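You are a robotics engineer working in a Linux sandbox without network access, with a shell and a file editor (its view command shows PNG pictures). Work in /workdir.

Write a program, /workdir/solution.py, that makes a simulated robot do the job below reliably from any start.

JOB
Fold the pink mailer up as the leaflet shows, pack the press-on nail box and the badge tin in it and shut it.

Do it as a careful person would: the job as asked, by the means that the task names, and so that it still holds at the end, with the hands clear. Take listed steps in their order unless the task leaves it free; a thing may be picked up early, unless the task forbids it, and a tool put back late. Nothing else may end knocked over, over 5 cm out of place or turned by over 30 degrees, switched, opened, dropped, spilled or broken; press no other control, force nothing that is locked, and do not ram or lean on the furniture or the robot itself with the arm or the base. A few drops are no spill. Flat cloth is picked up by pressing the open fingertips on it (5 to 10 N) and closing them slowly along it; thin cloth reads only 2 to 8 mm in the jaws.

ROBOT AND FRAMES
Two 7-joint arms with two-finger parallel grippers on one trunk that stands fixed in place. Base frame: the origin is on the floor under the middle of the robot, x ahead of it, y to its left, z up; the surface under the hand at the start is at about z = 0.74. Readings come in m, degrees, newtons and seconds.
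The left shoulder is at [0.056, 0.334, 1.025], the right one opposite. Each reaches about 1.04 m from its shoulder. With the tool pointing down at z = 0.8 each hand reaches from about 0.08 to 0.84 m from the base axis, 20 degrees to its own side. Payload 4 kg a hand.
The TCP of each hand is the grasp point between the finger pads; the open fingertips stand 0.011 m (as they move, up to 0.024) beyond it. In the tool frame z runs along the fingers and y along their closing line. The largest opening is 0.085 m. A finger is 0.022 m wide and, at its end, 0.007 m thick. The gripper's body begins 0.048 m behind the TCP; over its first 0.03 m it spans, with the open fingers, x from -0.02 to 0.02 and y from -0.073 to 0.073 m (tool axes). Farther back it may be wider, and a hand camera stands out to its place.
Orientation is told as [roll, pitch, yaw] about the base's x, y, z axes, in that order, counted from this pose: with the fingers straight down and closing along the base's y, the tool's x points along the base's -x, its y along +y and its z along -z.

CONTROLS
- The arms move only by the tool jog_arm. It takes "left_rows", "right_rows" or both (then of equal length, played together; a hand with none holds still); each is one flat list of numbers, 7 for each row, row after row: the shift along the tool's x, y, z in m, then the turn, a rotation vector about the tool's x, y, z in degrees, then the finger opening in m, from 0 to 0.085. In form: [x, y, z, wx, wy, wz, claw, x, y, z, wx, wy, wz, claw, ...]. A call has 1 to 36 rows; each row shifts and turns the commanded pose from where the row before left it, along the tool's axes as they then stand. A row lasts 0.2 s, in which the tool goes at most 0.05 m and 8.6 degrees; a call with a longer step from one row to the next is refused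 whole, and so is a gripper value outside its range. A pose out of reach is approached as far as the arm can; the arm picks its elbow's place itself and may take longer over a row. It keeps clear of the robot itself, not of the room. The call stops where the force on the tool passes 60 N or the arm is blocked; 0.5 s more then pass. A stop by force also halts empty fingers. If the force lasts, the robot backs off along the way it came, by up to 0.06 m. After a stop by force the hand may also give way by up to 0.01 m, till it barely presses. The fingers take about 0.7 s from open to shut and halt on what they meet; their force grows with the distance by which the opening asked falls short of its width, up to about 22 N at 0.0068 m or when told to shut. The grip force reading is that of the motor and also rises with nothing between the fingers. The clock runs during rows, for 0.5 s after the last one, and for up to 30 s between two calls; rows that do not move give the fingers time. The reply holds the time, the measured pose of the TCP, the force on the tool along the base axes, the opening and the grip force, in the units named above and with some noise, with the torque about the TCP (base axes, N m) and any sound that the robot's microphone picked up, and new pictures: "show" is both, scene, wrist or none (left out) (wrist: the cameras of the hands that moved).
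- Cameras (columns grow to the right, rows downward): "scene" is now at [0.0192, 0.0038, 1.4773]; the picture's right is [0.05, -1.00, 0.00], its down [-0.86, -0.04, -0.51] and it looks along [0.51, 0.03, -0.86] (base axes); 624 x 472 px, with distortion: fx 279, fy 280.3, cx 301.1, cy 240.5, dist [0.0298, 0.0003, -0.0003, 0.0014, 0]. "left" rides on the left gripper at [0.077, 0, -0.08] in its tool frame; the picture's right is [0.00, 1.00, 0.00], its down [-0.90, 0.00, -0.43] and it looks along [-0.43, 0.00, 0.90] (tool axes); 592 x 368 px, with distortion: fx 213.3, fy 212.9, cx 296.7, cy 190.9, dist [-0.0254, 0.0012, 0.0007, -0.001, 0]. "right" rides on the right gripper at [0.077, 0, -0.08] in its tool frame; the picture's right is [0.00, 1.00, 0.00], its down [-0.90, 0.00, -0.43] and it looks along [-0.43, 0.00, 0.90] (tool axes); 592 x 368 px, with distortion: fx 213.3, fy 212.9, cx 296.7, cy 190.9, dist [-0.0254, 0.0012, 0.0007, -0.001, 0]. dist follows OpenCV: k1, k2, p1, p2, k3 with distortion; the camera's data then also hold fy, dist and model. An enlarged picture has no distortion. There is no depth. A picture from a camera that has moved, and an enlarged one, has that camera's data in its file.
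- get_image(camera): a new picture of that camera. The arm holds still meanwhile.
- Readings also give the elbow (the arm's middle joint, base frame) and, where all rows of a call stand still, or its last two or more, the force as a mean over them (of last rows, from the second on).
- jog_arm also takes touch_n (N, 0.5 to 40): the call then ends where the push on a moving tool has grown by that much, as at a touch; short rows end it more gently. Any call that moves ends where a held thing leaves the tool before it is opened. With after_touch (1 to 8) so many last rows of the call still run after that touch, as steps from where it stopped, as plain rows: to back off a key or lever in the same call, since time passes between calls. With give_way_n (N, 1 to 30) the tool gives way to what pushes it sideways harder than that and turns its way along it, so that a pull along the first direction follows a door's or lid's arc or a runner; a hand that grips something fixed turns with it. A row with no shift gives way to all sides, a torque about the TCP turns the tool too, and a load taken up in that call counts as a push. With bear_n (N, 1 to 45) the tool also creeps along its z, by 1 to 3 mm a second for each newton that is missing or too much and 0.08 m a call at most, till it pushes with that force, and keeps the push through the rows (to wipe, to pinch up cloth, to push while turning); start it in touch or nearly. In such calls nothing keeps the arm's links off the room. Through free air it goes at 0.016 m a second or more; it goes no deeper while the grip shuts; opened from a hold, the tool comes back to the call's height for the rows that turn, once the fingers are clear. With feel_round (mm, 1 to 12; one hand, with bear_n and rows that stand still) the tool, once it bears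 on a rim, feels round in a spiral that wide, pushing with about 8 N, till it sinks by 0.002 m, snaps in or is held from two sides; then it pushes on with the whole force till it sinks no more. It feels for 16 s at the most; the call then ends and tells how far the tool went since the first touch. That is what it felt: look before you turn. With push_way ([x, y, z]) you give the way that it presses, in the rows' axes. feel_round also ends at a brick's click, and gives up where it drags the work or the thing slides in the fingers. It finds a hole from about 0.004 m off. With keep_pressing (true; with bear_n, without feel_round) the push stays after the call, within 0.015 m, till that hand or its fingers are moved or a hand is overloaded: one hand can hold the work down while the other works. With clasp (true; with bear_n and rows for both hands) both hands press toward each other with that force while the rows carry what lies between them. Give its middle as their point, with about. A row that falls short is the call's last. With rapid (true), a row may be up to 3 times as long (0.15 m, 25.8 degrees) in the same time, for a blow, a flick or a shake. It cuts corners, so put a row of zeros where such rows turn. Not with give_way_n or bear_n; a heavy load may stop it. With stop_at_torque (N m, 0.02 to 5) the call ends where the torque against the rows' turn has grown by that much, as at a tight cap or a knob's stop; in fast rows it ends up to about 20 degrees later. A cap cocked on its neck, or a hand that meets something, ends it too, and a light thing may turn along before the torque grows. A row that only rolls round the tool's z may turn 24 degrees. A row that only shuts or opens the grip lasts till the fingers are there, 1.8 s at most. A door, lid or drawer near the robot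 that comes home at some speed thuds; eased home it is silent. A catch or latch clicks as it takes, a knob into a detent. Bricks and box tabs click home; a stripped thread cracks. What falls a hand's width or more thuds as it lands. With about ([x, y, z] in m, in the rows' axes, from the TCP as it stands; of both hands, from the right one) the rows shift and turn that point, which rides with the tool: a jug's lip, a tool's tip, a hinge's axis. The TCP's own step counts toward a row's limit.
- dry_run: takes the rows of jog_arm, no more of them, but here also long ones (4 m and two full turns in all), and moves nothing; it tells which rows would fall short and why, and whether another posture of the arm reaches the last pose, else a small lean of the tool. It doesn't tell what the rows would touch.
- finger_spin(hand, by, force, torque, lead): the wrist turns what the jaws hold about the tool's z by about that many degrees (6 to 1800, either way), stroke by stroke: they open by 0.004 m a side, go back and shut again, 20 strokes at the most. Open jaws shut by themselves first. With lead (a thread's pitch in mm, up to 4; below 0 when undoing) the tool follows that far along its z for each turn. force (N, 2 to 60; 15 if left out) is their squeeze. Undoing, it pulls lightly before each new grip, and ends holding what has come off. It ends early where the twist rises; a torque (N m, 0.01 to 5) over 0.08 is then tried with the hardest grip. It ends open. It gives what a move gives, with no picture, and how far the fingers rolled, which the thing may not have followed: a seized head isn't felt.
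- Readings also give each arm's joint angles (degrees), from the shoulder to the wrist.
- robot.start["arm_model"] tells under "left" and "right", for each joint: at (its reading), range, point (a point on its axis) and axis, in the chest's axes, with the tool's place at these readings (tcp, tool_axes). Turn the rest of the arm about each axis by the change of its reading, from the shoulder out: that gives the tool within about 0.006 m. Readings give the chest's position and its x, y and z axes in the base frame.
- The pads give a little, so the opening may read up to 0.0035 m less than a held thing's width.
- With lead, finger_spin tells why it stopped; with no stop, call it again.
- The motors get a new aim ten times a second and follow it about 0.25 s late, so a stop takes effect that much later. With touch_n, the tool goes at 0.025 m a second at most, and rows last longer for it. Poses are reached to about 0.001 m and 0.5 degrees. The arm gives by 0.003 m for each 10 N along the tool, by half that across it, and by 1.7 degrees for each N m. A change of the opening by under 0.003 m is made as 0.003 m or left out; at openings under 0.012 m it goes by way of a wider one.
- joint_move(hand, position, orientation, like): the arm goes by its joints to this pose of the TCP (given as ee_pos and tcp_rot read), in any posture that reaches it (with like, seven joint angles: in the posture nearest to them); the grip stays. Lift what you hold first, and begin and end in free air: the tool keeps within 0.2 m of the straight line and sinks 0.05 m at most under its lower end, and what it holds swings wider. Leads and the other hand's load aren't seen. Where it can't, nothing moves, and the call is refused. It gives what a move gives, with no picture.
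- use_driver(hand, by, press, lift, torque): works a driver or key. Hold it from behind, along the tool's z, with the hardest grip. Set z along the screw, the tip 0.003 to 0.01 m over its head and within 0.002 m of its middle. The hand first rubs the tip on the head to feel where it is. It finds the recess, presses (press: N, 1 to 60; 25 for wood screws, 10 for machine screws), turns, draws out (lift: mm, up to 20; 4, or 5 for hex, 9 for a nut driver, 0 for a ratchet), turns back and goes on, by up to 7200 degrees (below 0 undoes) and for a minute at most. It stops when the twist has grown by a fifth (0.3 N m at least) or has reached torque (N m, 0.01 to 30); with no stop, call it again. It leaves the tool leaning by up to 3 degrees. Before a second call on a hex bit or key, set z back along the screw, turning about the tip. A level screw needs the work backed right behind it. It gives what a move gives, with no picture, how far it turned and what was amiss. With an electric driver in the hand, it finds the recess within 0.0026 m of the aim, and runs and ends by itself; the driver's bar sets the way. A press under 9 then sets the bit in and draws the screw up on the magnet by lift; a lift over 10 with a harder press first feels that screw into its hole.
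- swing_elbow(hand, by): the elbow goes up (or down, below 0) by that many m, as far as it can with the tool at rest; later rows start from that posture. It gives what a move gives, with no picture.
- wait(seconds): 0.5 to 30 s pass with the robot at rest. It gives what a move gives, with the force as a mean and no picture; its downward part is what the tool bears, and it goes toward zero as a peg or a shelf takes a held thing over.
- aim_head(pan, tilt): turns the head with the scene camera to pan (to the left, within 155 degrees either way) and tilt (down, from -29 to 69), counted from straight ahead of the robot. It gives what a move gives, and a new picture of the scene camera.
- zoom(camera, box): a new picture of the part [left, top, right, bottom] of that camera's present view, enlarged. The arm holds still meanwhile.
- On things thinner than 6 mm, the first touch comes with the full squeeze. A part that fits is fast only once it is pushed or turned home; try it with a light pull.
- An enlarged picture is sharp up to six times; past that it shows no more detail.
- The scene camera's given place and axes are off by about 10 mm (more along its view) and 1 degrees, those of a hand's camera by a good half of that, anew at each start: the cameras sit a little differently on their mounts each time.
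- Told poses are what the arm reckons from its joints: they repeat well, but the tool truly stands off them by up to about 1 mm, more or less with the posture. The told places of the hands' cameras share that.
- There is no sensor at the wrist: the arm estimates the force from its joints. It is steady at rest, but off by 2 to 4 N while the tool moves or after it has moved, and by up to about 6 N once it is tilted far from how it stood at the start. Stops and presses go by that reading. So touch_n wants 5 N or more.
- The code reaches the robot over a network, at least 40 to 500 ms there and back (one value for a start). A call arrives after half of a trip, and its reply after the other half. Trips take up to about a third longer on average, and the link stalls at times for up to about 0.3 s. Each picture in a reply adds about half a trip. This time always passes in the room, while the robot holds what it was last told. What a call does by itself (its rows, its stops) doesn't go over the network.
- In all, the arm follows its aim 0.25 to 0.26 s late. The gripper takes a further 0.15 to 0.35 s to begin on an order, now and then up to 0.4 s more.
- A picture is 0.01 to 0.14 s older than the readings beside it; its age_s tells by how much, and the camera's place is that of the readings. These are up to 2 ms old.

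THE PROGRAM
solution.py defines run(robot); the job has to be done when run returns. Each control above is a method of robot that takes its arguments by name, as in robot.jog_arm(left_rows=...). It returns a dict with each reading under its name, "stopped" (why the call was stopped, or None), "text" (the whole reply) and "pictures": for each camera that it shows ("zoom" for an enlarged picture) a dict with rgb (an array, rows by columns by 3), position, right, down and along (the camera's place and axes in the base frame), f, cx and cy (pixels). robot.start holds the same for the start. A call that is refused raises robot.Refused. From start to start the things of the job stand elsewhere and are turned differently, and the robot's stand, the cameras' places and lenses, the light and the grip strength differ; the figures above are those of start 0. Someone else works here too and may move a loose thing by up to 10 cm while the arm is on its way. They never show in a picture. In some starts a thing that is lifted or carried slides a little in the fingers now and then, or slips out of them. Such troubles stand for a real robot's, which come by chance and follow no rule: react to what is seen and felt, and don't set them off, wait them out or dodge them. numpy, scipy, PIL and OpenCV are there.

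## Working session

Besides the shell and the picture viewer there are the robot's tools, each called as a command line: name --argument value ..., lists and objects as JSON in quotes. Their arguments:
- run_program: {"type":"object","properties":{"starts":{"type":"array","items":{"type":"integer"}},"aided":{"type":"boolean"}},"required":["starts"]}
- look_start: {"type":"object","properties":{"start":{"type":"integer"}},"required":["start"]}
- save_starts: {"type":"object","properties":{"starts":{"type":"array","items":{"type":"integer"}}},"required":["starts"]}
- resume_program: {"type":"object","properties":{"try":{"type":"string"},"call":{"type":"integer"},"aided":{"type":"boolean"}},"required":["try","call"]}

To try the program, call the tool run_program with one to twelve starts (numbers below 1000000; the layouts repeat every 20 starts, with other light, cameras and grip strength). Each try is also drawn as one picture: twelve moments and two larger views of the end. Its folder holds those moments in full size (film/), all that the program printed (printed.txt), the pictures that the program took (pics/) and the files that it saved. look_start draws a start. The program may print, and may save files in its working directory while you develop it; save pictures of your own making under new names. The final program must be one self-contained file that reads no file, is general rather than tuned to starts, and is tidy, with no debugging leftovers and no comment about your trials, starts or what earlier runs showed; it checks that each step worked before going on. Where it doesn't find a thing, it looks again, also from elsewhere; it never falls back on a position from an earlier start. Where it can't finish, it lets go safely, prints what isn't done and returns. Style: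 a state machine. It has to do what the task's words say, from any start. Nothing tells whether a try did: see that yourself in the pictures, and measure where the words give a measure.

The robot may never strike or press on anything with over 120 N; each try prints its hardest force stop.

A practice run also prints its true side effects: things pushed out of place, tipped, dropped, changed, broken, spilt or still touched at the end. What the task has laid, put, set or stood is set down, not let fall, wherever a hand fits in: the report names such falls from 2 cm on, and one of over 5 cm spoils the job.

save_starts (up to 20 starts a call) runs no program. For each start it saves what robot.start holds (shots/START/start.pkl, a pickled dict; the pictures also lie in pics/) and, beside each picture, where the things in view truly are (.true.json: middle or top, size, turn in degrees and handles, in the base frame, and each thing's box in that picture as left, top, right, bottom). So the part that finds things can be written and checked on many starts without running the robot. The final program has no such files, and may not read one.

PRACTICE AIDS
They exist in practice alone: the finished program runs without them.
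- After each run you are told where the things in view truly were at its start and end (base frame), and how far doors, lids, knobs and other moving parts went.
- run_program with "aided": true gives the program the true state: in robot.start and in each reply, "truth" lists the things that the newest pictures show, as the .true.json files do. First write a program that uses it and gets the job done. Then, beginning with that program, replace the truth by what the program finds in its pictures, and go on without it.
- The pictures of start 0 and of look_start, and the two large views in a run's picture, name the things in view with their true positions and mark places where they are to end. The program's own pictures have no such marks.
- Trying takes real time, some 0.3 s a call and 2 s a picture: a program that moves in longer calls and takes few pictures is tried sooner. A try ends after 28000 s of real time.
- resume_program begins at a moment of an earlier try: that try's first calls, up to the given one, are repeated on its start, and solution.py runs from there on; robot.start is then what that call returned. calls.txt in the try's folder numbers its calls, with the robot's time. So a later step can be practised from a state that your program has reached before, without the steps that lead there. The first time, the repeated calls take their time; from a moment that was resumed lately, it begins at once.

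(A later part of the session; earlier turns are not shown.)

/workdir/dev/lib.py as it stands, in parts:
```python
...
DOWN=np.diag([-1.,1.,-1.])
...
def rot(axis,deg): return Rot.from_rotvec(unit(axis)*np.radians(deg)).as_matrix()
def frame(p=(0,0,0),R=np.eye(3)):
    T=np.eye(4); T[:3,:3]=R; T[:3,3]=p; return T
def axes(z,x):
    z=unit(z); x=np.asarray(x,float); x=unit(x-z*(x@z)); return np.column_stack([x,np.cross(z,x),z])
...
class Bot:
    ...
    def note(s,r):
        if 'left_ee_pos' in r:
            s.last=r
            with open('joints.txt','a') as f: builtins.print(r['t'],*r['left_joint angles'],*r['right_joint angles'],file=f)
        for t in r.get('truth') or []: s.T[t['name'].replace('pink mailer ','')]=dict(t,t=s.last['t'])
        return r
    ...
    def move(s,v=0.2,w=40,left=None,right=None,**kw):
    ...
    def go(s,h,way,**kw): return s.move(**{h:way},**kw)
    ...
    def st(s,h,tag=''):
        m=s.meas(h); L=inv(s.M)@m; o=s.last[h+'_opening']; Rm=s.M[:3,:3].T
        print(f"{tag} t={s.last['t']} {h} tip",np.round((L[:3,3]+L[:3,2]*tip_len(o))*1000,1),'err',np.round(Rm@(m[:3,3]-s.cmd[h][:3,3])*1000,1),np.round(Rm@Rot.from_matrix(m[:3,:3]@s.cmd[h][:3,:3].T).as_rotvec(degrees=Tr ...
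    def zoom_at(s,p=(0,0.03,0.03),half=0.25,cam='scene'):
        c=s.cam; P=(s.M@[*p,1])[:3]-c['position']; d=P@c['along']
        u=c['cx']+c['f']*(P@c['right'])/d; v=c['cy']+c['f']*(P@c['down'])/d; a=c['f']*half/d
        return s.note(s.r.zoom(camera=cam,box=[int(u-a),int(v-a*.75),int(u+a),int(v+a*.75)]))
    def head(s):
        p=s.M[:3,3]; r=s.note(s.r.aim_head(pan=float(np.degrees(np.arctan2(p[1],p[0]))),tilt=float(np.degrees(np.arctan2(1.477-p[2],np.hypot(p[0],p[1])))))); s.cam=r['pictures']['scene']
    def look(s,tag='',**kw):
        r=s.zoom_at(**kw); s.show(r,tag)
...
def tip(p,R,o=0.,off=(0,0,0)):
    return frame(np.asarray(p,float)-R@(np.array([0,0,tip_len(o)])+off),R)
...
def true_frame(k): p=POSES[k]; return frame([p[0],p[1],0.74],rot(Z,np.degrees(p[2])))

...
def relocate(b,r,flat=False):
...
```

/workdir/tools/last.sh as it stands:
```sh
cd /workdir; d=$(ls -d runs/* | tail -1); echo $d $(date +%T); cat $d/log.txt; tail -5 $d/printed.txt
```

run_program --starts '[8]' --aided true

```text
start 8: the program ran to its end; ended at 79 s after 40 calls; force stops 0; side effects: order box is still touched; picture: runs/013_start8/film.png
truly, at the start (base frame, m): pink mailer middle [0.43, 0.044, 0.741], turned -79.0 degrees; press-on nail box middle [0.503, 0.353, 0.749], turned 23.0 degrees; pink mailer inside top [0.434, 0.045, 0.743], turned -79.0 degrees; badge tin middle [0.524, -0.273, 0.749], turned -112.0 degrees; pink mailer left back ear middle [0.488, 0.169, 0.741], turned to 0.0 degrees (shut 90.0, open 0.0); pink mailer left inner wall middle [0.396, 0.227, 0.741], turned to -0.0 degrees (shut 90.0, open 0.0); pink mailer left wall top middle [0.402, 0.196, 0.741], turned to -0.0 degrees (shut 90.0, open 0.0); pink mailer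 left lid wing middle [0.569, 0.175, 0.741], turned to 0.0 degrees (shut 90.0, open 0.0); pink mailer left outer wall middle [0.408, 0.164, 0.741], turned to -0.0 degrees (shut 90.0, open 0.0); pink mailer back wall middle [0.51, 0.059, 0.741], turned to -0.0 degrees (shut 90.0, open 0.0); pink mailer left front ear middle [0.332, 0.14, 0.741], turned to -0.0 degrees (shut 90.0, open 0.0); pink mailer right inner wall middle [0.465, -0.139, 0.741], turned to -0.0 degrees (shut 90.0, open 0.0); pink mailer right wall top middle [0.459, -0.108, 0.741], turned to -0.0 degrees (shut 90.0, open 0.0); pink mailer lid middle [0.587, 0.073, 0.741], turned to -0.0 degrees (shut 90.0, open 0.0); pink mailer right outer wall middle [0.453, -0.077, 0.741], turned to -0.0 degrees (shut 90.0, open 0.0); pink mailer right front ear middle [0.373, -0.081, 0.741], turned to -0.0 degrees (shut 90.0, open 0.0)
truly, at the end (base frame, m): pink mailer middle [0.398, 0.021, 0.741], turned -96.0 degrees; press-on nail box middle [0.503, 0.353, 0.749], turned 23.0 degrees; pink mailer inside top [0.402, 0.021, 0.743], turned -96.0 degrees; badge tin middle [0.524, -0.273, 0.749], turned -112.0 degrees; pink mailer front wall middle [0.329, 0.029, 0.764], turned to 50.8 degrees (shut 90.0, open 0.0); pink mailer right outer wall middle [0.384, -0.101, 0.742], turned to 0.1 degrees (shut 90.0, open 0.0); pink mailer right front ear middle [0.317, -0.083, 0.763], turned to -1.2 degrees (shut 90.0, open 0.0); pink mailer back wall middle [0.478, 0.012, 0.742], turned to 0.0 degrees (shut 90.0, open 0.0); pink mailer left front ear middle [0.342, 0.14, 0.763], turned to 0.0 degrees (shut 90.0, open 0.0); pink mailer right back ear middle [0.464, -0.099, 0.742], turned to 0.0 degrees (shut 90.0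, open 0.0); pink mailer right wall top middle [0.381, -0.133, 0.742], turned to -0.0 degrees (shut 90.0, open 0.0); pink mailer right inner wall middle [0.377, -0.164, 0.742], turned to 0.0 degrees (shut 90.0, open 0.0); pink mailer left outer wall middle [0.411, 0.143, 0.742], turned to 0.0 degrees (shut 90.0, open 0.0); pink mailer lid middle [0.556, 0.004, 0.742], turned to -0.0 degrees (shut 90.0, open 0.0); pink mailer left back ear middle [0.489, 0.124, 0.742], turned to 0.1 degrees (shut 90.0, open 0.0); pink mailer left wall top middle [0.415, 0.175, 0.742], turned to 0.0 degrees (shut 90.0, open 0.0)
truly, parts that move: pink mailer left back ear turns from 90 (shut) to 0 (open) degrees: 0 at the start, 0 to 0.1 on the way, 0.1 at the end; pink mailer left inner wall turns from 90 (shut) to 0 (open) degrees: -0 at the start, -0 to -0 on the way, 0 at the end; pink mailer left wall top turns from 90 (shut) to 0 (open) degrees: -0 at the start, -0 to -0 on the way, 0 at the end; pink mailer left lid wing turns from 90 (shut) to 0 (open) degrees: 0 at the start, 0 to 0 on the way, 0 at the end; pink mailer left outer wall turns from 90 (shut) to 0 (open) degrees: -0 at the start, -0 to -0 on the way, 0 at the end; pink mailer back wall turns from 90 (shut) to 0 (open) degrees: -0 at the start, -0 to -0 on the way, 0 at the end; pink mailer left front ear turns from 90 (shut) to 0 (open) degrees: -0 at the start, -0 to -0 on the way, 0 at the end; pink mailer right inner wall turns from 90 (shut) to 0 (open) degrees: -0 at the start, -0 to -0 on the way, 0 at the end
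```

```bash
cd /workdir; . tools/last.sh
```

```text
runs/013_start8 00:05:49
 t=6.0 right tip [ 0.9 30.3  2.7] err [0.9 0.3 2.6] [-0.1  0.  -0. ] F [ 1.2 -0.2  3.1] o 0.0852
 t=8.7 right tip [ 1.7 30.   2.7] err [ 1.7 -0.   2.6] [0.1 0.  0.2] F [-0.7  2.6  2.6] o 0.0852
mailer at [  0.3785   0.022  -84.6498] 13
 t=21.4 right tip [22.9 -0.1 10. ] err [ 0.8 -0.1  8.1] [0.3 0.4 0.2] F [ 3.3 -0.5 17.5] o 0.0
 t=21.4 left tip [ -50.2 -115.4  -18.4] err [-0.1 -0.3 -0.1] [ 0. -0.  0.] F [-1.  -1.7  2. ] o 0.0
 t=22.8 left tip [ -50.2 -114.4   -9.9] err [-0.2 -3.1 -1.5] [-0.3  0.3 -0.4] F [-1.3 -4.8 -1.6] o 0.0
LOOK 10 22.8 FW=5 (array([0., 1., 1.]), -85.0, 0)
 t=24.6 left tip [ -51.1 -112.    -0.3] err [-1.  -2.9 -1.5] [-0.2  0.2 -0.3] F [-3.5 -7.6 -1.4] o 0.0
LOOK 20 24.6 FW=13 (array([-1.,  2.,  1.]), -85.0, 0)
 t=27.5 left tip [ -51.5 -108.7    8.7] err [-1.5 -3.3 -1.6] [-0.3  0.1 -0.2] F [-4.5 -6.  -1. ] o 0.0
LOOK 30 27.5 FW=21 (array([-1.,  4.,  1.]), -86.0, 0)
LOOK rel 29.8 FW=7 (array([-1.,  4.,  1.]), -86.0, 0)
 t=32.7 left tip [-50.5 -90.1  31.4] err [-0.4 -3.  -0.4] [-0.2  0.2 -0.1] F [-1.7 -6.7  2.8] o 0.0
LOOK 60 32.7 FW=44 (array([-0., 10.,  1.]), -89.0, 0)
LOOK rel 35.1 FW=20 (array([-0., 10.,  1.]), -89.0, 0)
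 t=38.0 left tip [-49.2 -62.   40.9] err [ 0.7 -2.2  1.1] [-0.2 -0.1 -0.2] F [-0.4 -5.1  3.5] o 0.0
LOOK 90 38.0 FW=75 (array([-0., 11.,  1.]), -90.0, 0)
LOOK rel 40.4 FW=37 (array([-0., 11.,  1.]), -90.0, 0)
 t=43.2 left tip [-50.4 -48.7  38.4] err [-0.3 -3.4  0.5] [-0.4  0.1 -0.1] F [-0.6 -7.5  2.8] o 0.0
LOOK 105 43.2 FW=86 RFE=-1 (array([ 0., 13.,  1.]), -91.0, 0)
LOOK rel 45.6 FW=43 RFE=-1 (array([ 0., 13.,  1.]), -91.0, 0)
LOOK rel+10 57.1 FW=43 RFE=-1 (array([ 0., 13.,  1.]), -91.0, 0)
 t=70.6 left tip [-49.9 -47.9  38.3] err [ 0.1 -2.7  0.4] [-0.2  0.  -0.2] F [-0.3 -6.8  2.5] o 0.0
LOOK 105 held 10 70.6 FW=86 RFE=-2 (array([ 0., 13.,  1.]), -92.0, 0)
LOOK rel 73.0 FW=50 RFE=-2 (array([ 0., 13.,  1.]), -92.0, 0)
 t=75.9 left tip [-50.6 -34.5  33. ] err [-0.5 -3.   0.8] [ 0.   0.2 -0.3] F [-3.5 -8.5  5.8] o 0.0
LOOK 120 75.9 FW=90 RFE=-4 (array([ 3., 19.,  1.]), -96.0, 0)
LOOK rel 78.2 FW=51 RFE=-1 (array([ 3., 19.,  1.]), -96.0, 0)
```

```bash
cd /workdir; cat > dev/e8.py <<'E'
def run(robot):
    b=Bot(robot); 
    b.move(left=[(frame([0.4,0.3,0.95],DOWN),0.)],right=[frame([0.45,-0.1,0.9],rot(Z,-90)@DOWN)])
    b.M=true_frame(8)
    R=axes(-Z,Y)
    b.go('right',[tip([0,0.03,0.015],R,0.085)]); b.st('right'); b.go('right',[tip([0,0.03,-0.003],R,0.085)],v=0.04); b.st('right')
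    b.M=frame([0.345,0,0.74],rot(Z,-90))
    b.go('right',[tip([0,0.03,-0.003],R,0.085)],v=0.06); b.st('right')
    Rr=rot(X,-33)@R; off=np.array([0.011,0,0])
    b.go('right',[tip([0,0.03,0.04],R,0.085),tip([0.0,0.08,0.06],Rr,0.085,off=off)])
    b.head(); relocate(b,b.zoom_at(),True)
    if b.M[0,3]>0.352: return
    pic=lambda t:b.look(t,p=(0,-0.02,0.02),half=0.17)
    def e(a,r=0.0565,d=0.015,u=-0.03):
        Rl=rot(Y,np.interp(a,[0,40],[0,-25]))@rot(X,np.interp(a,[0,40,70],[30,25,15]))@axes(-Z,-Y)
        if a<70: return tip([u,-0.0515-r*np.cos(np.radians(a)),r*np.sin(np.radians(a))],Rl,off=(-0.011,0,-d))
        return tip(np.array([u,-0.0515,0.0015])+rot(X,-a)@[0,-0.042,-0.0015],Rl,off=(-0.011,0.007*np.sign(-Rl[2,1]),0))
    b.move(right=[tip([0.0,0.035,0.008],Rr,0.085,off=off)],left=[frame([0,0,0.04])@e(0,0.065)],v=0.15)
    b.move(right=[tip([0.0,0.035,-0.010],Rr,0.085,off=off)],left=[e(0,0.075),e(0,0.06)],v=0.05); b.st('right'); b.st('left')
    a0=0
    for A in (20,45,90,120,145,165):
        b.go('left',[e(a) for a in np.linspace(a0,A,10)]); b.st('left');pic(str(A))
        a0=max(0,A*0.5-12)
        b.go('left',[e(a,0.06) for a in np.linspace(A,a0,6)]); pic('rel')
        if A==120:
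          for T in (0,10,20):
            b.go('left',[e(a) for a in np.linspace(a0,A,7)]); b.st('left')
            if T: b.note(robot.wait(seconds=T)); b.st('left')
            pic(str(A)+' held '+str(T))
            b.go('left',[e(a,0.06) for a in np.linspace(A,a0,6)]); pic('rel')
    b.note(robot.wait(seconds=10)); pic('rel+10')
E
cat dev/lib.py dev/e8.py > solution.py
```

```text
(no output)
```

run_program --starts '[8]' --aided true

```text
start 8: the program ran to its end; ended at 15 s after 7 calls; force stops 0; side effects: none; picture: runs/014_start8/film.png
truly, at the start (base frame, m): pink mailer middle [0.43, 0.044, 0.741], turned -79.0 degrees; press-on nail box middle [0.503, 0.353, 0.749], turned 23.0 degrees; pink mailer inside top [0.434, 0.045, 0.743], turned -79.0 degrees; badge tin middle [0.524, -0.273, 0.749], turned -112.0 degrees; pink mailer left back ear middle [0.488, 0.169, 0.741], turned to 0.0 degrees (shut 90.0, open 0.0); pink mailer left inner wall middle [0.396, 0.227, 0.741], turned to -0.0 degrees (shut 90.0, open 0.0); pink mailer left wall top middle [0.402, 0.196, 0.741], turned to -0.0 degrees (shut 90.0, open 0.0); pink mailer left lid wing middle [0.569, 0.175, 0.741], turned to 0.0 degrees (shut 90.0, open 0.0); pink mailer left outer wall middle [0.408, 0.164, 0.741], turned to -0.0 degrees (shut 90.0, open 0.0); pink mailer back wall middle [0.51, 0.059, 0.741], turned to -0.0 degrees (shut 90.0, open 0.0); pink mailer left front ear middle [0.332, 0.14, 0.741], turned to -0.0 degrees (shut 90.0, open 0.0); pink mailer right inner wall middle [0.465, -0.139, 0.741], turned to -0.0 degrees (shut 90.0, open 0.0); pink mailer right wall top middle [0.459, -0.108, 0.741], turned to -0.0 degrees (shut 90.0,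 open 0.0); pink mailer lid middle [0.587, 0.073, 0.741], turned to -0.0 degrees (shut 90.0, open 0.0); pink mailer right outer wall middle [0.453, -0.077, 0.741], turned to -0.0 degrees (shut 90.0, open 0.0); pink mailer right front ear middle [0.373, -0.081, 0.741], turned to -0.0 degrees (shut 90.0, open 0.0)
truly, at the end (base frame, m): pink mailer middle [0.363, 0.012, 0.742], turned -84.0 degrees; press-on nail box middle [0.503, 0.353, 0.749], turned 23.0 degrees; pink mailer inside top [0.367, 0.013, 0.743], turned -84.0 degrees; badge tin middle [0.524, -0.273, 0.749], turned -112.0 degrees; pink mailer back wall middle [0.443, 0.021, 0.742], turned to 0.0 degrees (shut 90.0, open 0.0); pink mailer right back ear middle [0.453, -0.091, 0.742], turned to 0.1 degrees (shut 90.0, open 0.0); pink mailer lid middle [0.521, 0.029, 0.742], turned to -0.0 degrees (shut 90.0, open 0.0); pink mailer right outer wall middle [0.376, -0.11, 0.742], turned to 0.0 degrees (shut 90.0, open 0.0); pink mailer left back ear middle [0.43, 0.132, 0.742], turned to 0.1 degrees (shut 90.0, open 0.0); pink mailer right lid wing middle [0.533, -0.073, 0.742], turned to 0.0 degrees (shut 90.0, open 0.0); pink mailer front wall middle [0.283, 0.004, 0.742], turned to 0.0 degrees (shut 90.0, open 0.0); pink mailer right wall top middle [0.379, -0.142, 0.742], turned to 0.0 degrees (shut 90.0, open 0.0); pink mailer left outer wall middle [0.35, 0.134, 0.742], turned to 0.0 degrees (shut 90.0, open 0.0); pink mailer left lid wing middle [0.511, 0.132, 0.742], turned to 0.0 degrees (shut 90.0, open 0.0); pink mailer right front ear middle [0.296, -0.108, 0.742], turned to 0.0 degrees (shut 90.0, open 0.0); pink mailer right inner wall middle [0.383, -0.173, 0.742], turned to 0.0 degrees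 (shut 90.0, open 0.0)
truly, parts that move: pink mailer left back ear turns from 90 (shut) to 0 (open) degrees: 0 at the start, 0 to 0.1 on the way, 0.1 at the end; pink mailer left inner wall turns from 90 (shut) to 0 (open) degrees: -0 at the start, -0 to -0 on the way, -0 at the end; pink mailer left wall top turns from 90 (shut) to 0 (open) degrees: -0 at the start, -0 to -0 on the way, 0 at the end; pink mailer left lid wing turns from 90 (shut) to 0 (open) degrees: 0 at the start, 0 to 0 on the way, 0 at the end; pink mailer left outer wall turns from 90 (shut) to 0 (open) degrees: -0 at the start, -0 to -0 on the way, 0 at the end; pink mailer back wall turns from 90 (shut) to 0 (open) degrees: -0 at the start, -0 to -0 on the way, 0 at the end; pink mailer left front ear turns from 90 (shut) to 0 (open) degrees: -0 at the start, -0 to 0.1 on the way, 0.1 at the end; pink mailer right inner wall turns from 90 (shut) to 0 (open) degrees: -0 at the start, -0 to -0 on the way, 0 at the end
```

```bash
cd /workdir; . tools/last.sh
```

```text
runs/014_start8 00:06:53
 t=6.1 right tip [ 0.4 30.1 15.6] err [0.3 0.1 0.5] [-0.2 -0.3 -0. ] F [ 2.  -0.2  0.7] o 0.0852
 t=7.5 right tip [ 0.3 30.3  2.6] err [0.2 0.3 5.4] [ 0.  -0.1  0.2] F [ 3.  -1.6  9.8] o 0.0856
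 t=10.2 right tip [-1.8 33.2  2.6] err [-1.7  3.2  5. ] [0.2 0.7 0. ] F [0.  2.7 8.9] o 0.0864
mailer at [  0.363    0.0121 -83.9155] 13
```

```bash
cd /workdir; python3 - <<'E'
s=open('dev/e8.py').read()
s=s.replace("frame([0.345,0,0.74],rot(Z,-90))","frame([0.32,-0.012,0.74],rot(Z,-100))")
open('dev/e8.py','w').write(s)
E
cat dev/lib.py dev/e8.py > solution.py
```

```text
(no output)
```

run_program --starts '[8]' --aided true

```text
start 8: the program ran to its end; ended at 105 s after 49 calls; force stops 0; side effects: order box is still touched; order box front is still touched; picture: runs/015_start8/film.png
truly, at the start (base frame, m): pink mailer middle [0.43, 0.044, 0.741], turned -79.0 degrees; press-on nail box middle [0.503, 0.353, 0.749], turned 23.0 degrees; pink mailer inside top [0.434, 0.045, 0.743], turned -79.0 degrees; badge tin middle [0.524, -0.273, 0.749], turned -112.0 degrees; pink mailer left back ear middle [0.488, 0.169, 0.741], turned to 0.0 degrees (shut 90.0, open 0.0); pink mailer left inner wall middle [0.396, 0.227, 0.741], turned to -0.0 degrees (shut 90.0, open 0.0); pink mailer left wall top middle [0.402, 0.196, 0.741], turned to -0.0 degrees (shut 90.0, open 0.0); pink mailer left lid wing middle [0.569, 0.175, 0.741], turned to 0.0 degrees (shut 90.0, open 0.0); pink mailer left outer wall middle [0.408, 0.164, 0.741], turned to -0.0 degrees (shut 90.0, open 0.0); pink mailer back wall middle [0.51, 0.059, 0.741], turned to -0.0 degrees (shut 90.0, open 0.0); pink mailer left front ear middle [0.332, 0.14, 0.741], turned to -0.0 degrees (shut 90.0, open 0.0); pink mailer right inner wall middle [0.465, -0.139, 0.741], turned to -0.0 degrees (shut 90.0, open 0.0); pink mailer right wall top middle [0.459, -0.108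, 0.741], turned to -0.0 degrees (shut 90.0, open 0.0); pink mailer lid middle [0.587, 0.073, 0.741], turned to -0.0 degrees (shut 90.0, open 0.0); pink mailer right outer wall middle [0.453, -0.077, 0.741], turned to -0.0 degrees (shut 90.0, open 0.0); pink mailer right front ear middle [0.373, -0.081, 0.741], turned to -0.0 degrees (shut 90.0, open 0.0)
truly, at the end (base frame, m): pink mailer middle [0.355, 0.005, 0.741], turned -88.0 degrees; press-on nail box middle [0.503, 0.353, 0.749], turned 23.0 degrees; pink mailer inside top [0.359, 0.005, 0.743], turned -88.0 degrees; badge tin middle [0.524, -0.273, 0.749], turned -112.0 degrees; pink mailer front wall middle [0.306, 0.003, 0.77], turned to 95.5 degrees (shut 90.0, open 0.0); pink mailer back wall middle [0.436, 0.007, 0.742], turned to 0.1 degrees (shut 90.0, open 0.0); pink mailer left front ear middle [0.303, 0.116, 0.769], turned to -0.9 degrees (shut 90.0, open 0.0); pink mailer right back ear middle [0.437, -0.106, 0.742], turned to 0.2 degrees (shut 90.0, open 0.0); pink mailer left back ear middle [0.431, 0.119, 0.742], turned to 0.1 degrees (shut 90.0, open 0.0); pink mailer right outer wall middle [0.358, -0.118, 0.742], turned to 0.0 degrees (shut 90.0, open 0.0); pink mailer left outer wall middle [0.352, 0.127, 0.741], turned to 0.0 degrees (shut 90.0, open 0.0); pink mailer lid middle [0.514, 0.009, 0.742], turned to -0.0 degrees (shut 90.0, open 0.0); pink mailer right front ear middle [0.309, -0.109, 0.769], turned to -0.9 degrees (shut 90.0, open 0.0); pink mailer left wall top middle [0.351, 0.159, 0.742], turned to 0.0 degrees (shut 90.0, open 0.0); pink mailer right wall top middle [0.359, -0.15, 0.742], turned to 0.0 degrees (shut 90.0, open 0.0); pink mailer right lid wing middle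 [0.518, -0.094, 0.742], turned to 0.0 degrees (shut 90.0, open 0.0)
truly, parts that move: pink mailer left back ear turns from 90 (shut) to 0 (open) degrees: 0 at the start, 0 to 0.1 on the way, 0.1 at the end; pink mailer left inner wall turns from 90 (shut) to 0 (open) degrees: -0 at the start, -0 to -0 on the way, -0 at the end; pink mailer left wall top turns from 90 (shut) to 0 (open) degrees: -0 at the start, -0 to -0 on the way, 0 at the end; pink mailer left lid wing turns from 90 (shut) to 0 (open) degrees: 0 at the start, 0 to 0 on the way, 0 at the end; pink mailer left outer wall turns from 90 (shut) to 0 (open) degrees: -0 at the start, -0 to 0.8 on the way, 0 at the end; pink mailer back wall turns from 90 (shut) to 0 (open) degrees: -0 at the start, -0 to 3.2 on the way, 0.1 at the end; pink mailer left front ear turns from 90 (shut) to 0 (open) degrees: -0 at the start, -0.9 to 0.1 on the way, -0.9 at the end; pink mailer right inner wall turns from 90 (shut) to 0 (open) degrees: -0 at the start, -0 to -0 on the way, -0 at the end
```

```bash
cd /workdir; . tools/last.sh
```

```text
runs/015_start8 00:10:02
 t=6.1 right tip [ 0.4 30.1 15.6] err [0.3 0.1 0.5] [-0.2 -0.3 -0. ] F [ 2.  -0.2  0.7] o 0.0852
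 t=7.5 right tip [ 0.3 30.3  2.6] err [0.2 0.3 5.4] [ 0.  -0.1  0.2] F [ 3.  -1.6  9.8] o 0.0856
 t=10.7 right tip [-1.8 32.5  2.5] err [-1.7  2.4  5.1] [ 0.4  0.6 -0.3] F [-0.4  2.5  7.7] o 0.086
mailer at [  0.3473   0.0028 -88.172 ] 13
 t=21.6 right tip [-0.1 25.7  8.2] err [-0.  -0.1 12. ] [-0.3 -0.1 -0.2] F [ 6.8 -3.2 22.6] o 0.0856
 t=21.6 left tip [ -29.7 -113.9  -18.1] err [ 0.4 -0.4  0.4] [ 0.   0.3 -0.1] F [-1.6 -0.8  1.6] o 0.0
 t=24.5 left tip [ -26.8 -108.9    0.4] err [-0.6 -1.4 -1. ] [-0.1  0.3 -0. ] F [-0.7 -6.2 -0.5] o 0.0
LOOK 20 24.5 BW=3 FW=11 LOW=1 ROW=1 (array([-1.,  2.,  4.]), -88.0, 3)
LOOK rel 27.2 FW=1 LOW=1 ROW=1 (array([-1.,  2.,  1.]), -88.0, 0)
   !! None ['left hand out of reach, approached as far as the arm can: row 6 (row 6: joint 4 at its end (1 is at the shoulder); short by 0.003 m and 2.0 degrees)']
 t=29.8 left tip [ -25.8 -109.8    2.4] err [0. 0. 0.] [0. 0. 0.] F [-1.6 -4.2  2. ] o 0.0
LOOK 45 29.8 BW=3 FW=11 LOW=1 ROW=1 (array([-1.,  2.,  4.]), -88.0, 3)
   !! None ['left hand out of reach, approached as far as the arm can: row 1 (row 1: joint 4 at its end (1 is at the shoulder); short by 0.012 m and 6.0 degrees)']
LOOK rel 31.7 BW=3 FW=11 LOW=1 ROW=1 (array([-1.,  2.,  4.]), -88.0, 3)
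   !! None ['left hand out of reach, approached as far as the arm can: row 3 (row 3: joint 4 at its end (1 is at the shoulder); short by 0.004 m and 3.0 degrees)']
 t=34.5 left tip [ -25.5 -107.1    5.5] err [0. 0. 0.] [0. 0. 0.] F [-2.9 -9.4 -1.6] o 0.0
LOOK 90 34.5 BW=3 FW=13 LOW=1 ROW=1 (array([-1.,  4.,  4.]), -88.0, 3)
   !! None ['left hand out of reach, approached as far as the arm can: row 1 (row 1: joint 4 at its end (1 is at the shoulder); short by 0.028 m and 7.0 degrees)']
LOOK rel 36.8 BW=3 FW=15 LOW=1 ROW=1 (array([-1.,  5.,  4.]), -88.0, 3)
   !! None ['left hand out of reach, approached as far as the arm can: row 1 (row 1: joint 4 at its end (1 is at the shoulder); short by 0.007 m and 5.0 degrees)']
 t=38.5 left tip [ -24.3 -106.2    7.2] err [0. 0. 0.] [0. 0. 0.] F [ -3.6 -11.    0.3] o 0.0
LOOK 120 38.5 BW=3 FW=15 LOW=1 ROW=1 (array([-1.,  5.,  4.]), -88.0, 3)
   !! None ['left hand out of reach, approached as far as the arm can: row 1 (row 1: joint 4 at its end (1 is at the shoulder); short by 0.028 m and 6.0 degrees)']
LOOK rel 41.6 FW=32 LOW=1 ROW=1 (array([-1.,  9.,  1.]), -88.0, 0)
   !! None ['left hand out of reach, approached as far as the arm can: row 1 (row 1: joint 4 at its end (1 is at the shoulder); short by 0.006 m and 4.0 degrees)']
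 t=43.2 left tip [-20.8 -94.9  13.3] err [0. 0. 0.] [0. 0. 0.] F [-3.5 -9.2  1.8] o 0.0
LOOK 120 held 0 43.2 FW=34 LOW=1 ROW=1 (array([-1.,  9.,  1.]), -88.0, 0)
   !! None ['left hand out of reach, approached as far as the arm can: row 1 (row 1: joint 4 at its end (1 is at the shoulder); short by 0.02 m and 5.0 degrees)']
LOOK rel 44.9 FW=46 LOW=1 ROW=1 (array([-1.,  9.,  2.]), -88.0, 0)
   !! None ['left hand out of reach, approached as far as the arm can: row 1 (row 1: joint 4 at its end (1 is at the shoulder); short by 0.013 m and 7.0 degrees)']
 t=46.5 left tip [-18.  -84.8  17.8] err [0. 0. 0.] [0. 0. 0.] F [-2.7 -5.7  1.7] o 0.0
 t=57.6 left tip [-18.  -84.9  17.8] err [-0.  -0.1  0. ] [0. 0. 0.] F [-2.5 -5.7  1.8] o 0.0
LOOK 120 held 10 57.6 FW=46 LOW=1 ROW=1 (array([-1.,  9.,  1.]), -88.0, 0)
   !! None ['left hand out of reach, approached as far as the arm can: row 4 (row 4: joint 4 at its end (1 is at the shoulder); short by 0.011 m and 0.0 degrees)']
LOOK rel 59.9 FW=95 LOW=1 ROW=1 (array([-1.,  9.,  1.]), -88.0, 0)
   !! None ['left hand out of reach, approached as far as the arm can: row 1 (row 1: joint 4 at its end (1 is at the shoulder); short by 0.024 m and 4.0 degrees)']
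 t=61.5 left tip [-21.2 -51.4  43.1] err [0. 0. 0.] [0. 0. 0.] F [-0.8 -1.8  0.8] o 0.0
 t=82.5 left tip [-21.3 -51.7  43.1] err [-0.1 -0.3  0. ] [0. 0. 0.] F [-1.  -2.1  0.7] o 0.0
LOOK 120 held 20 82.5 FW=94 LOW=1 ROW=1 (array([-1.,  8.,  1.]), -88.0, 0)
   !! None ['left hand out of reach, approached as far as the arm can: row 3 (row 3: joint 4 at its end (1 is at the shoulder); short by 0.012 m and 0.0 degrees)']
LOOK rel 84.5 FW=95 LOW=1 ROW=1 (array([-1.,  8.,  1.]), -88.0, 0)
   !! None ['left hand out of reach, approached as far as the arm can: row 1 (row 1: joint 4 at its end (1 is at the shoulder); short by 0.023 m and 3.0 degrees)']
 t=86.2 left tip [-20.9 -52.8  42.6] err [0. 0. 0.] [0. 0. 0.] F [-2.  -1.9  1.3] o 0.0
LOOK 145 86.2 FW=93 LOW=1 ROW=1 (array([-2.,  8.,  1.]), -88.0, 0)
   !! None ['left hand out of reach, approached as far as the arm can: row 4 (row 4: joint 4 at its end (1 is at the shoulder); short by 0.01 m and 0.0 degrees)']
LOOK rel 88.5 FW=98 (array([-2.,  8.,  1.]), -88.0, 0)
   !! None ['left hand out of reach, approached as far as the arm can: row 1 (row 1: joint 4 at its end (1 is at the shoulder); short by 0.037 m and 3.0 degrees)']
 t=90.1 left tip [-19.7 -51.2  42.2] err [0. 0. 0.] [0. 0. 0.] F [-1.2 -1.1  1.9] o 0.0
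LOOK 165 90.1 FW=96 (array([-2.,  8.,  1.]), -88.0, 0)
   !! None ['left hand out of reach, approached as far as the arm can: row 6 (row 6: joint 4 at its end (1 is at the shoulder); short by 0.013 m and 0.0 degrees)']
LOOK rel 92.8 FW=95 LFE=-1 RFE=-1 (array([-2.,  8.,  1.]), -88.0, 0)
LOOK rel+10 104.2 FW=95 LFE=-1 RFE=-1 (array([-2.,  8.,  1.]), -88.0, 0)
```

```bash
cd /workdir; ls; ls runs dev tools; cat dev/lib.py
```

```text
dev
pics
runs
shots
solution.py
start0
tools
dev:
e1.py
e2.py
e3.py
e4.py
e5.py
e6.py
e7.py
e8.py
lib.py

runs:
002_start0
003_start15
004_start8
005_start8
006_start8
007_start8
008_start8
009_start8
010_start8
011_start8
012_start8
013_start8
014_start8
015_start8

tools:
geom0.py
grip.py
last.sh
maps.py
marks.json
mont.py
rect.py
true_poses.json
import numpy as np, cv2, pickle
from scipy.spatial.transform import Rotation as Rot
from scipy.optimize import least_squares
import builtins
def print(*a):
    with open('log.txt','a') as f: builtins.print(*a,file=f)
np.set_printoptions(precision=4,suppress=True,linewidth=200)
DOWN=np.diag([-1.,1.,-1.])
def unit(v): v=np.asarray(v,float); return v/np.linalg.norm(v)
def rot(axis,deg): return Rot.from_rotvec(unit(axis)*np.radians(deg)).as_matrix()
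def frame(p=(0,0,0),R=np.eye(3)):
    T=np.eye(4); T[:3,:3]=R; T[:3,3]=p; return T
def axes(z,x):
    z=unit(z); x=np.asarray(x,float); x=unit(x-z*(x@z)); return np.column_stack([x,np.cross(z,x),z])
def tip_len(o): return 0.011+np.sqrt(0.0575**2-(0.037-(0.085-o)/2)**2)-0.044
def rpy(R): return Rot.from_matrix(R@DOWN).as_euler('xyz',degrees=True)
X,Y,Z=np.eye(3)
inv=np.linalg.inv
class Bot:
    def __init__(s,robot):
        s.r=robot; s.last=robot.start; s.M=np.eye(4)
        s.cmd={h:s.meas(h) for h in('left','right')}
        s.o={h:float(np.clip(robot.start[h+'_opening'],0,0.085)) for h in s.cmd}
        for h in s.o:
            if s.o[h]<0.004: s.o[h]=0
        s.T={}; s.note(robot.start)
    def note(s,r):
        if 'left_ee_pos' in r:
            s.last=r
            with open('joints.txt','a') as f: builtins.print(r['t'],*r['left_joint angles'],*r['right_joint angles'],file=f)
        for t in r.get('truth') or []: s.T[t['name'].replace('pink mailer ','')]=dict(t,t=s.last['t'])
        return r
    def meas(s,h): return frame(s.last[h+'_ee_pos'],Rot.from_euler('xyz',s.last[h+'_tcp_rot'],degrees=True).as_matrix()@DOWN)
    def rows(s,h,way,v=0.2,w=40):
        T=s.cmd[h]; o=s.o[h]; out=[]
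        for W in way:
            if np.isscalar(W):
                o=W; out.append(([0]*6+[o],T,o)); continue
            o2=o
            if isinstance(W,tuple): W,o2=W
            W=s.M@W
            dp=W[:3,3]-T[:3,3]; rv=Rot.from_matrix(T[:3,:3].T@W[:3,:3]).as_rotvec(degrees=True)
            n=int(max(1,np.ceil(np.linalg.norm(dp)/(v*0.2)),np.ceil(np.linalg.norm(rv)/(w*0.2))))
            for i in range(n):
                oo=o+(o2-o)*(i+1)/n
                row=[*(T[:3,:3].T@dp/n),*(rv/n),oo]
                T=frame(T[:3,3]+dp/n,T[:3,:3]@Rot.from_rotvec(rv/n,degrees=True).as_matrix())
                out.append((row,T,oo))
            o=o2
        return out
    def move(s,v=0.2,w=40,left=None,right=None,**kw):
        P={h:s.rows(h,way,v,w) for h,way in(('left',left),('right',right)) if way is not None}
        n=max(map(len,P.values()))
        for h in P: P[h]+=[([0]*6+[P[h][-1][2]],*P[h][-1][1:])]*(n-len(P[h]))
        for i in range(0,n,36):
            r=s.note(s.r.jog_arm(**{h+'_rows':[float(x) for q in P[h][i:i+36] for x in q[0]] for h in P},**kw))
            for h in P: _,s.cmd[h],s.o[h]=P[h][i:i+36][-1]
            extra=[l for l in r['text'].split('\n') if not l.startswith(('t:','left_','right_','chest','head','left joints','right joints','stopped'))]
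            if r['stopped'] or extra: print('   !!',r['stopped'],extra)
            if r['stopped'] or 'out of reach' in r['text']:
                for h in P: s.cmd[h]=s.meas(h)
                break
        return r
    def go(s,h,way,**kw): return s.move(**{h:way},**kw)
    def jm(s,h,W,like=None):
        W=s.M@W
        kw={'like':[float(a) for a in like]} if like is not None else {}
        s.note(s.r.joint_move(hand=h,position=W[:3,3].tolist(),orientation=rpy(W[:3,:3]).tolist(),**kw)); s.cmd[h]=s.meas(h)
    def here(s,h): return inv(s.M)@s.cmd[h]
    def st(s,h,tag=''):
        m=s.meas(h); L=inv(s.M)@m; o=s.last[h+'_opening']; Rm=s.M[:3,:3].T
        print(f"{tag} t={s.last['t']} {h} tip",np.round((L[:3,3]+L[:3,2]*tip_len(o))*1000,1),'err',np.round(Rm@(m[:3,3]-s.cmd[h][:3,3])*1000,1),np.round(Rm@Rot.from_matrix(m[:3,:3]@s.cmd[h][:3,:3].T).as_rotvec(degrees=True),1),'F',np.round(Rm@s.last[h+'_contact_force'],1),'o',o)
    def zoom_at(s,p=(0,0.03,0.03),half=0.25,cam='scene'):
        c=s.cam; P=(s.M@[*p,1])[:3]-c['position']; d=P@c['along']
        u=c['cx']+c['f']*(P@c['right'])/d; v=c['cy']+c['f']*(P@c['down'])/d; a=c['f']*half/d
        return s.note(s.r.zoom(camera=cam,box=[int(u-a),int(v-a*.75),int(u+a),int(v+a*.75)]))
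    def head(s):
        p=s.M[:3,3]; r=s.note(s.r.aim_head(pan=float(np.degrees(np.arctan2(p[1],p[0]))),tilt=float(np.degrees(np.arctan2(1.477-p[2],np.hypot(p[0],p[1])))))); s.cam=r['pictures']['scene']
    def look(s,tag='',**kw):
        r=s.zoom_at(**kw); s.show(r,tag)
    def show(s,r,tag=''):
        ab=lambda n:''.join(w[0] for w in n.replace('pink mailer ','').split()).upper()
        tr=r.get('truth') or []
        m=[t for t in tr if t['name']=='pink mailer']
        print('LOOK',tag,s.last['t'],' '.join(sorted(f"{ab(t['name'])}={t['now']:.0f}" for t in tr if abs(t.get('now',0))>0.5)),*[(np.round((inv(s.M)@[*t['centre'],1])[:3]*1000),t['yaw'],t['tilt']) for t in m])
def tip(p,R,o=0.,off=(0,0,0)):
    return frame(np.asarray(p,float)-R@(np.array([0,0,tip_len(o)])+off),R)
POSES= [[0.47366, 0.16138, -1.46145], [0.38953, -0.05818, -1.38321], [0.44496, -0.06879, -1.75786], [0.54366, 0.03646, 1.85815], [0.39904, 0.09442, -1.22012], [0.5105, 0.09114, -0.88785], [0.48295, -0.01328, -1.72497], [0.47351, 0.15977, -1.64499], [0.43042, 0.04389, -1.38677], [0.48027, 0.10489, 0.6057], [0.42998, 0.0208, -1.73096], [0.5346, -0.08961, -2.22926], [0.61038, 0.08403, 1.84783], [0.4509, -0.10596, -1.50722], [0.41539, -0.12026, -1.36386], [0.47519, 0.03215, -1.39182], [0.65477, 0.04363, 1.89343], [0.4926, -0.02657, -1.03806], [0.38556, 0.05298, -0.88804], [0.48867, -0.0802, -1.40579]]
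def true_frame(k): p=POSES[k]; return frame([p[0],p[1],0.74],rot(Z,np.degrees(p[2])))

MARKS={' c': [0.0, 2e-05], 'left inner wall c': [-0.18628, 3e-05], 'left inner wall p': [-0.1581, -0.0], 'left inner wall h': [-0.20717, -6e-05], 'left wall top c': [-0.15479, 1e-05], 'left wall top p': [-0.15131, -0.00011], 'left back ear c': [-0.11242, 0.07912], 'left back ear p': [-0.08987, 0.08116], 'left back ear h': [-0.12942, 0.07528], 'left outer wall c': [-0.12252, -8e-05], 'left outer wall p': [-0.09323, -3e-05], 'left lid wing c': [-0.10313, 0.15979], 'left lid wing p': [-0.08197, 0.15779], 'left lid wing h': [-0.12296, 0.16993], 'left front ear c': [-0.11242, -0.07912], 'left front ear p': [-0.08987, -0.08135], 'left front ear h': [-0.12937, -0.07529], 'right front ear c': [0.11242, -0.07912], 'right front ear p': [0.08987, -0.08135], 'right front ear h': [0.12937, -0.07529], 'back wall c': [0.0, 0.08071], 'back wall p': [0.0, 0.05142], 'right inner wall c': [0.18628, 3e-05], 'right inner wall p': [0.1581, -0.0], 'right inner wall h': [0.20717, -6e-05], 'right wall top c': [0.15479, 1e-05], 'right wall top p': [0.15131, -0.00011], 'right outer wall c': [0.12252, -8e-05], 'right outer wall p': [0.09323, -3e-05], 'lid c': [0.0, 0.1594], 'lid p': [0.0, 0.10952], 'right back ear c': [0.11242, 0.07912], 'right back ear p': [0.08987, 0.08116], 'right back ear h': [0.12942, 0.07528], 'right lid wing c': [0.10313, 0.15979], 'right lid wing p': [0.08197, 0.15779], 'right lid wing h': [0.12296, 0.16993], 'front wall c': [0.0, -0.08043], 'front wall p': [0.0, -0.05155], 'tuck flap c': [0.0, 0.2347], 'tuck flap p': [0.0, 0.20942], 'tuck flap h': [0.0, 0.25188]}
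def relocate(b,r,flat=False):
    P={}
    for t in r['truth']:
        n=t['name'][12:]
        if t['name']=='pink mailer': P[' c']=t['centre']
        elif 'pivot' in t and (flat or n in('front wall','back wall','left outer wall','right outer wall')): P[n+' p']=t['pivot']
    if len(P)<3: print('relocate: too few',list(P)); return
    f=lambda p:np.concatenate([rot(Z,p[2])[:2,:2]@MARKS[k]+p[:2]-v[:2] for k,v in P.items()])
    p=least_squares(f,[*b.M[:2,3],np.degrees(np.arctan2(b.M[1,0],b.M[0,0]))]).x
    b.M=frame([p[0],p[1],0.74],rot(Z,p[2])); print('mailer at',p,len(P))
```

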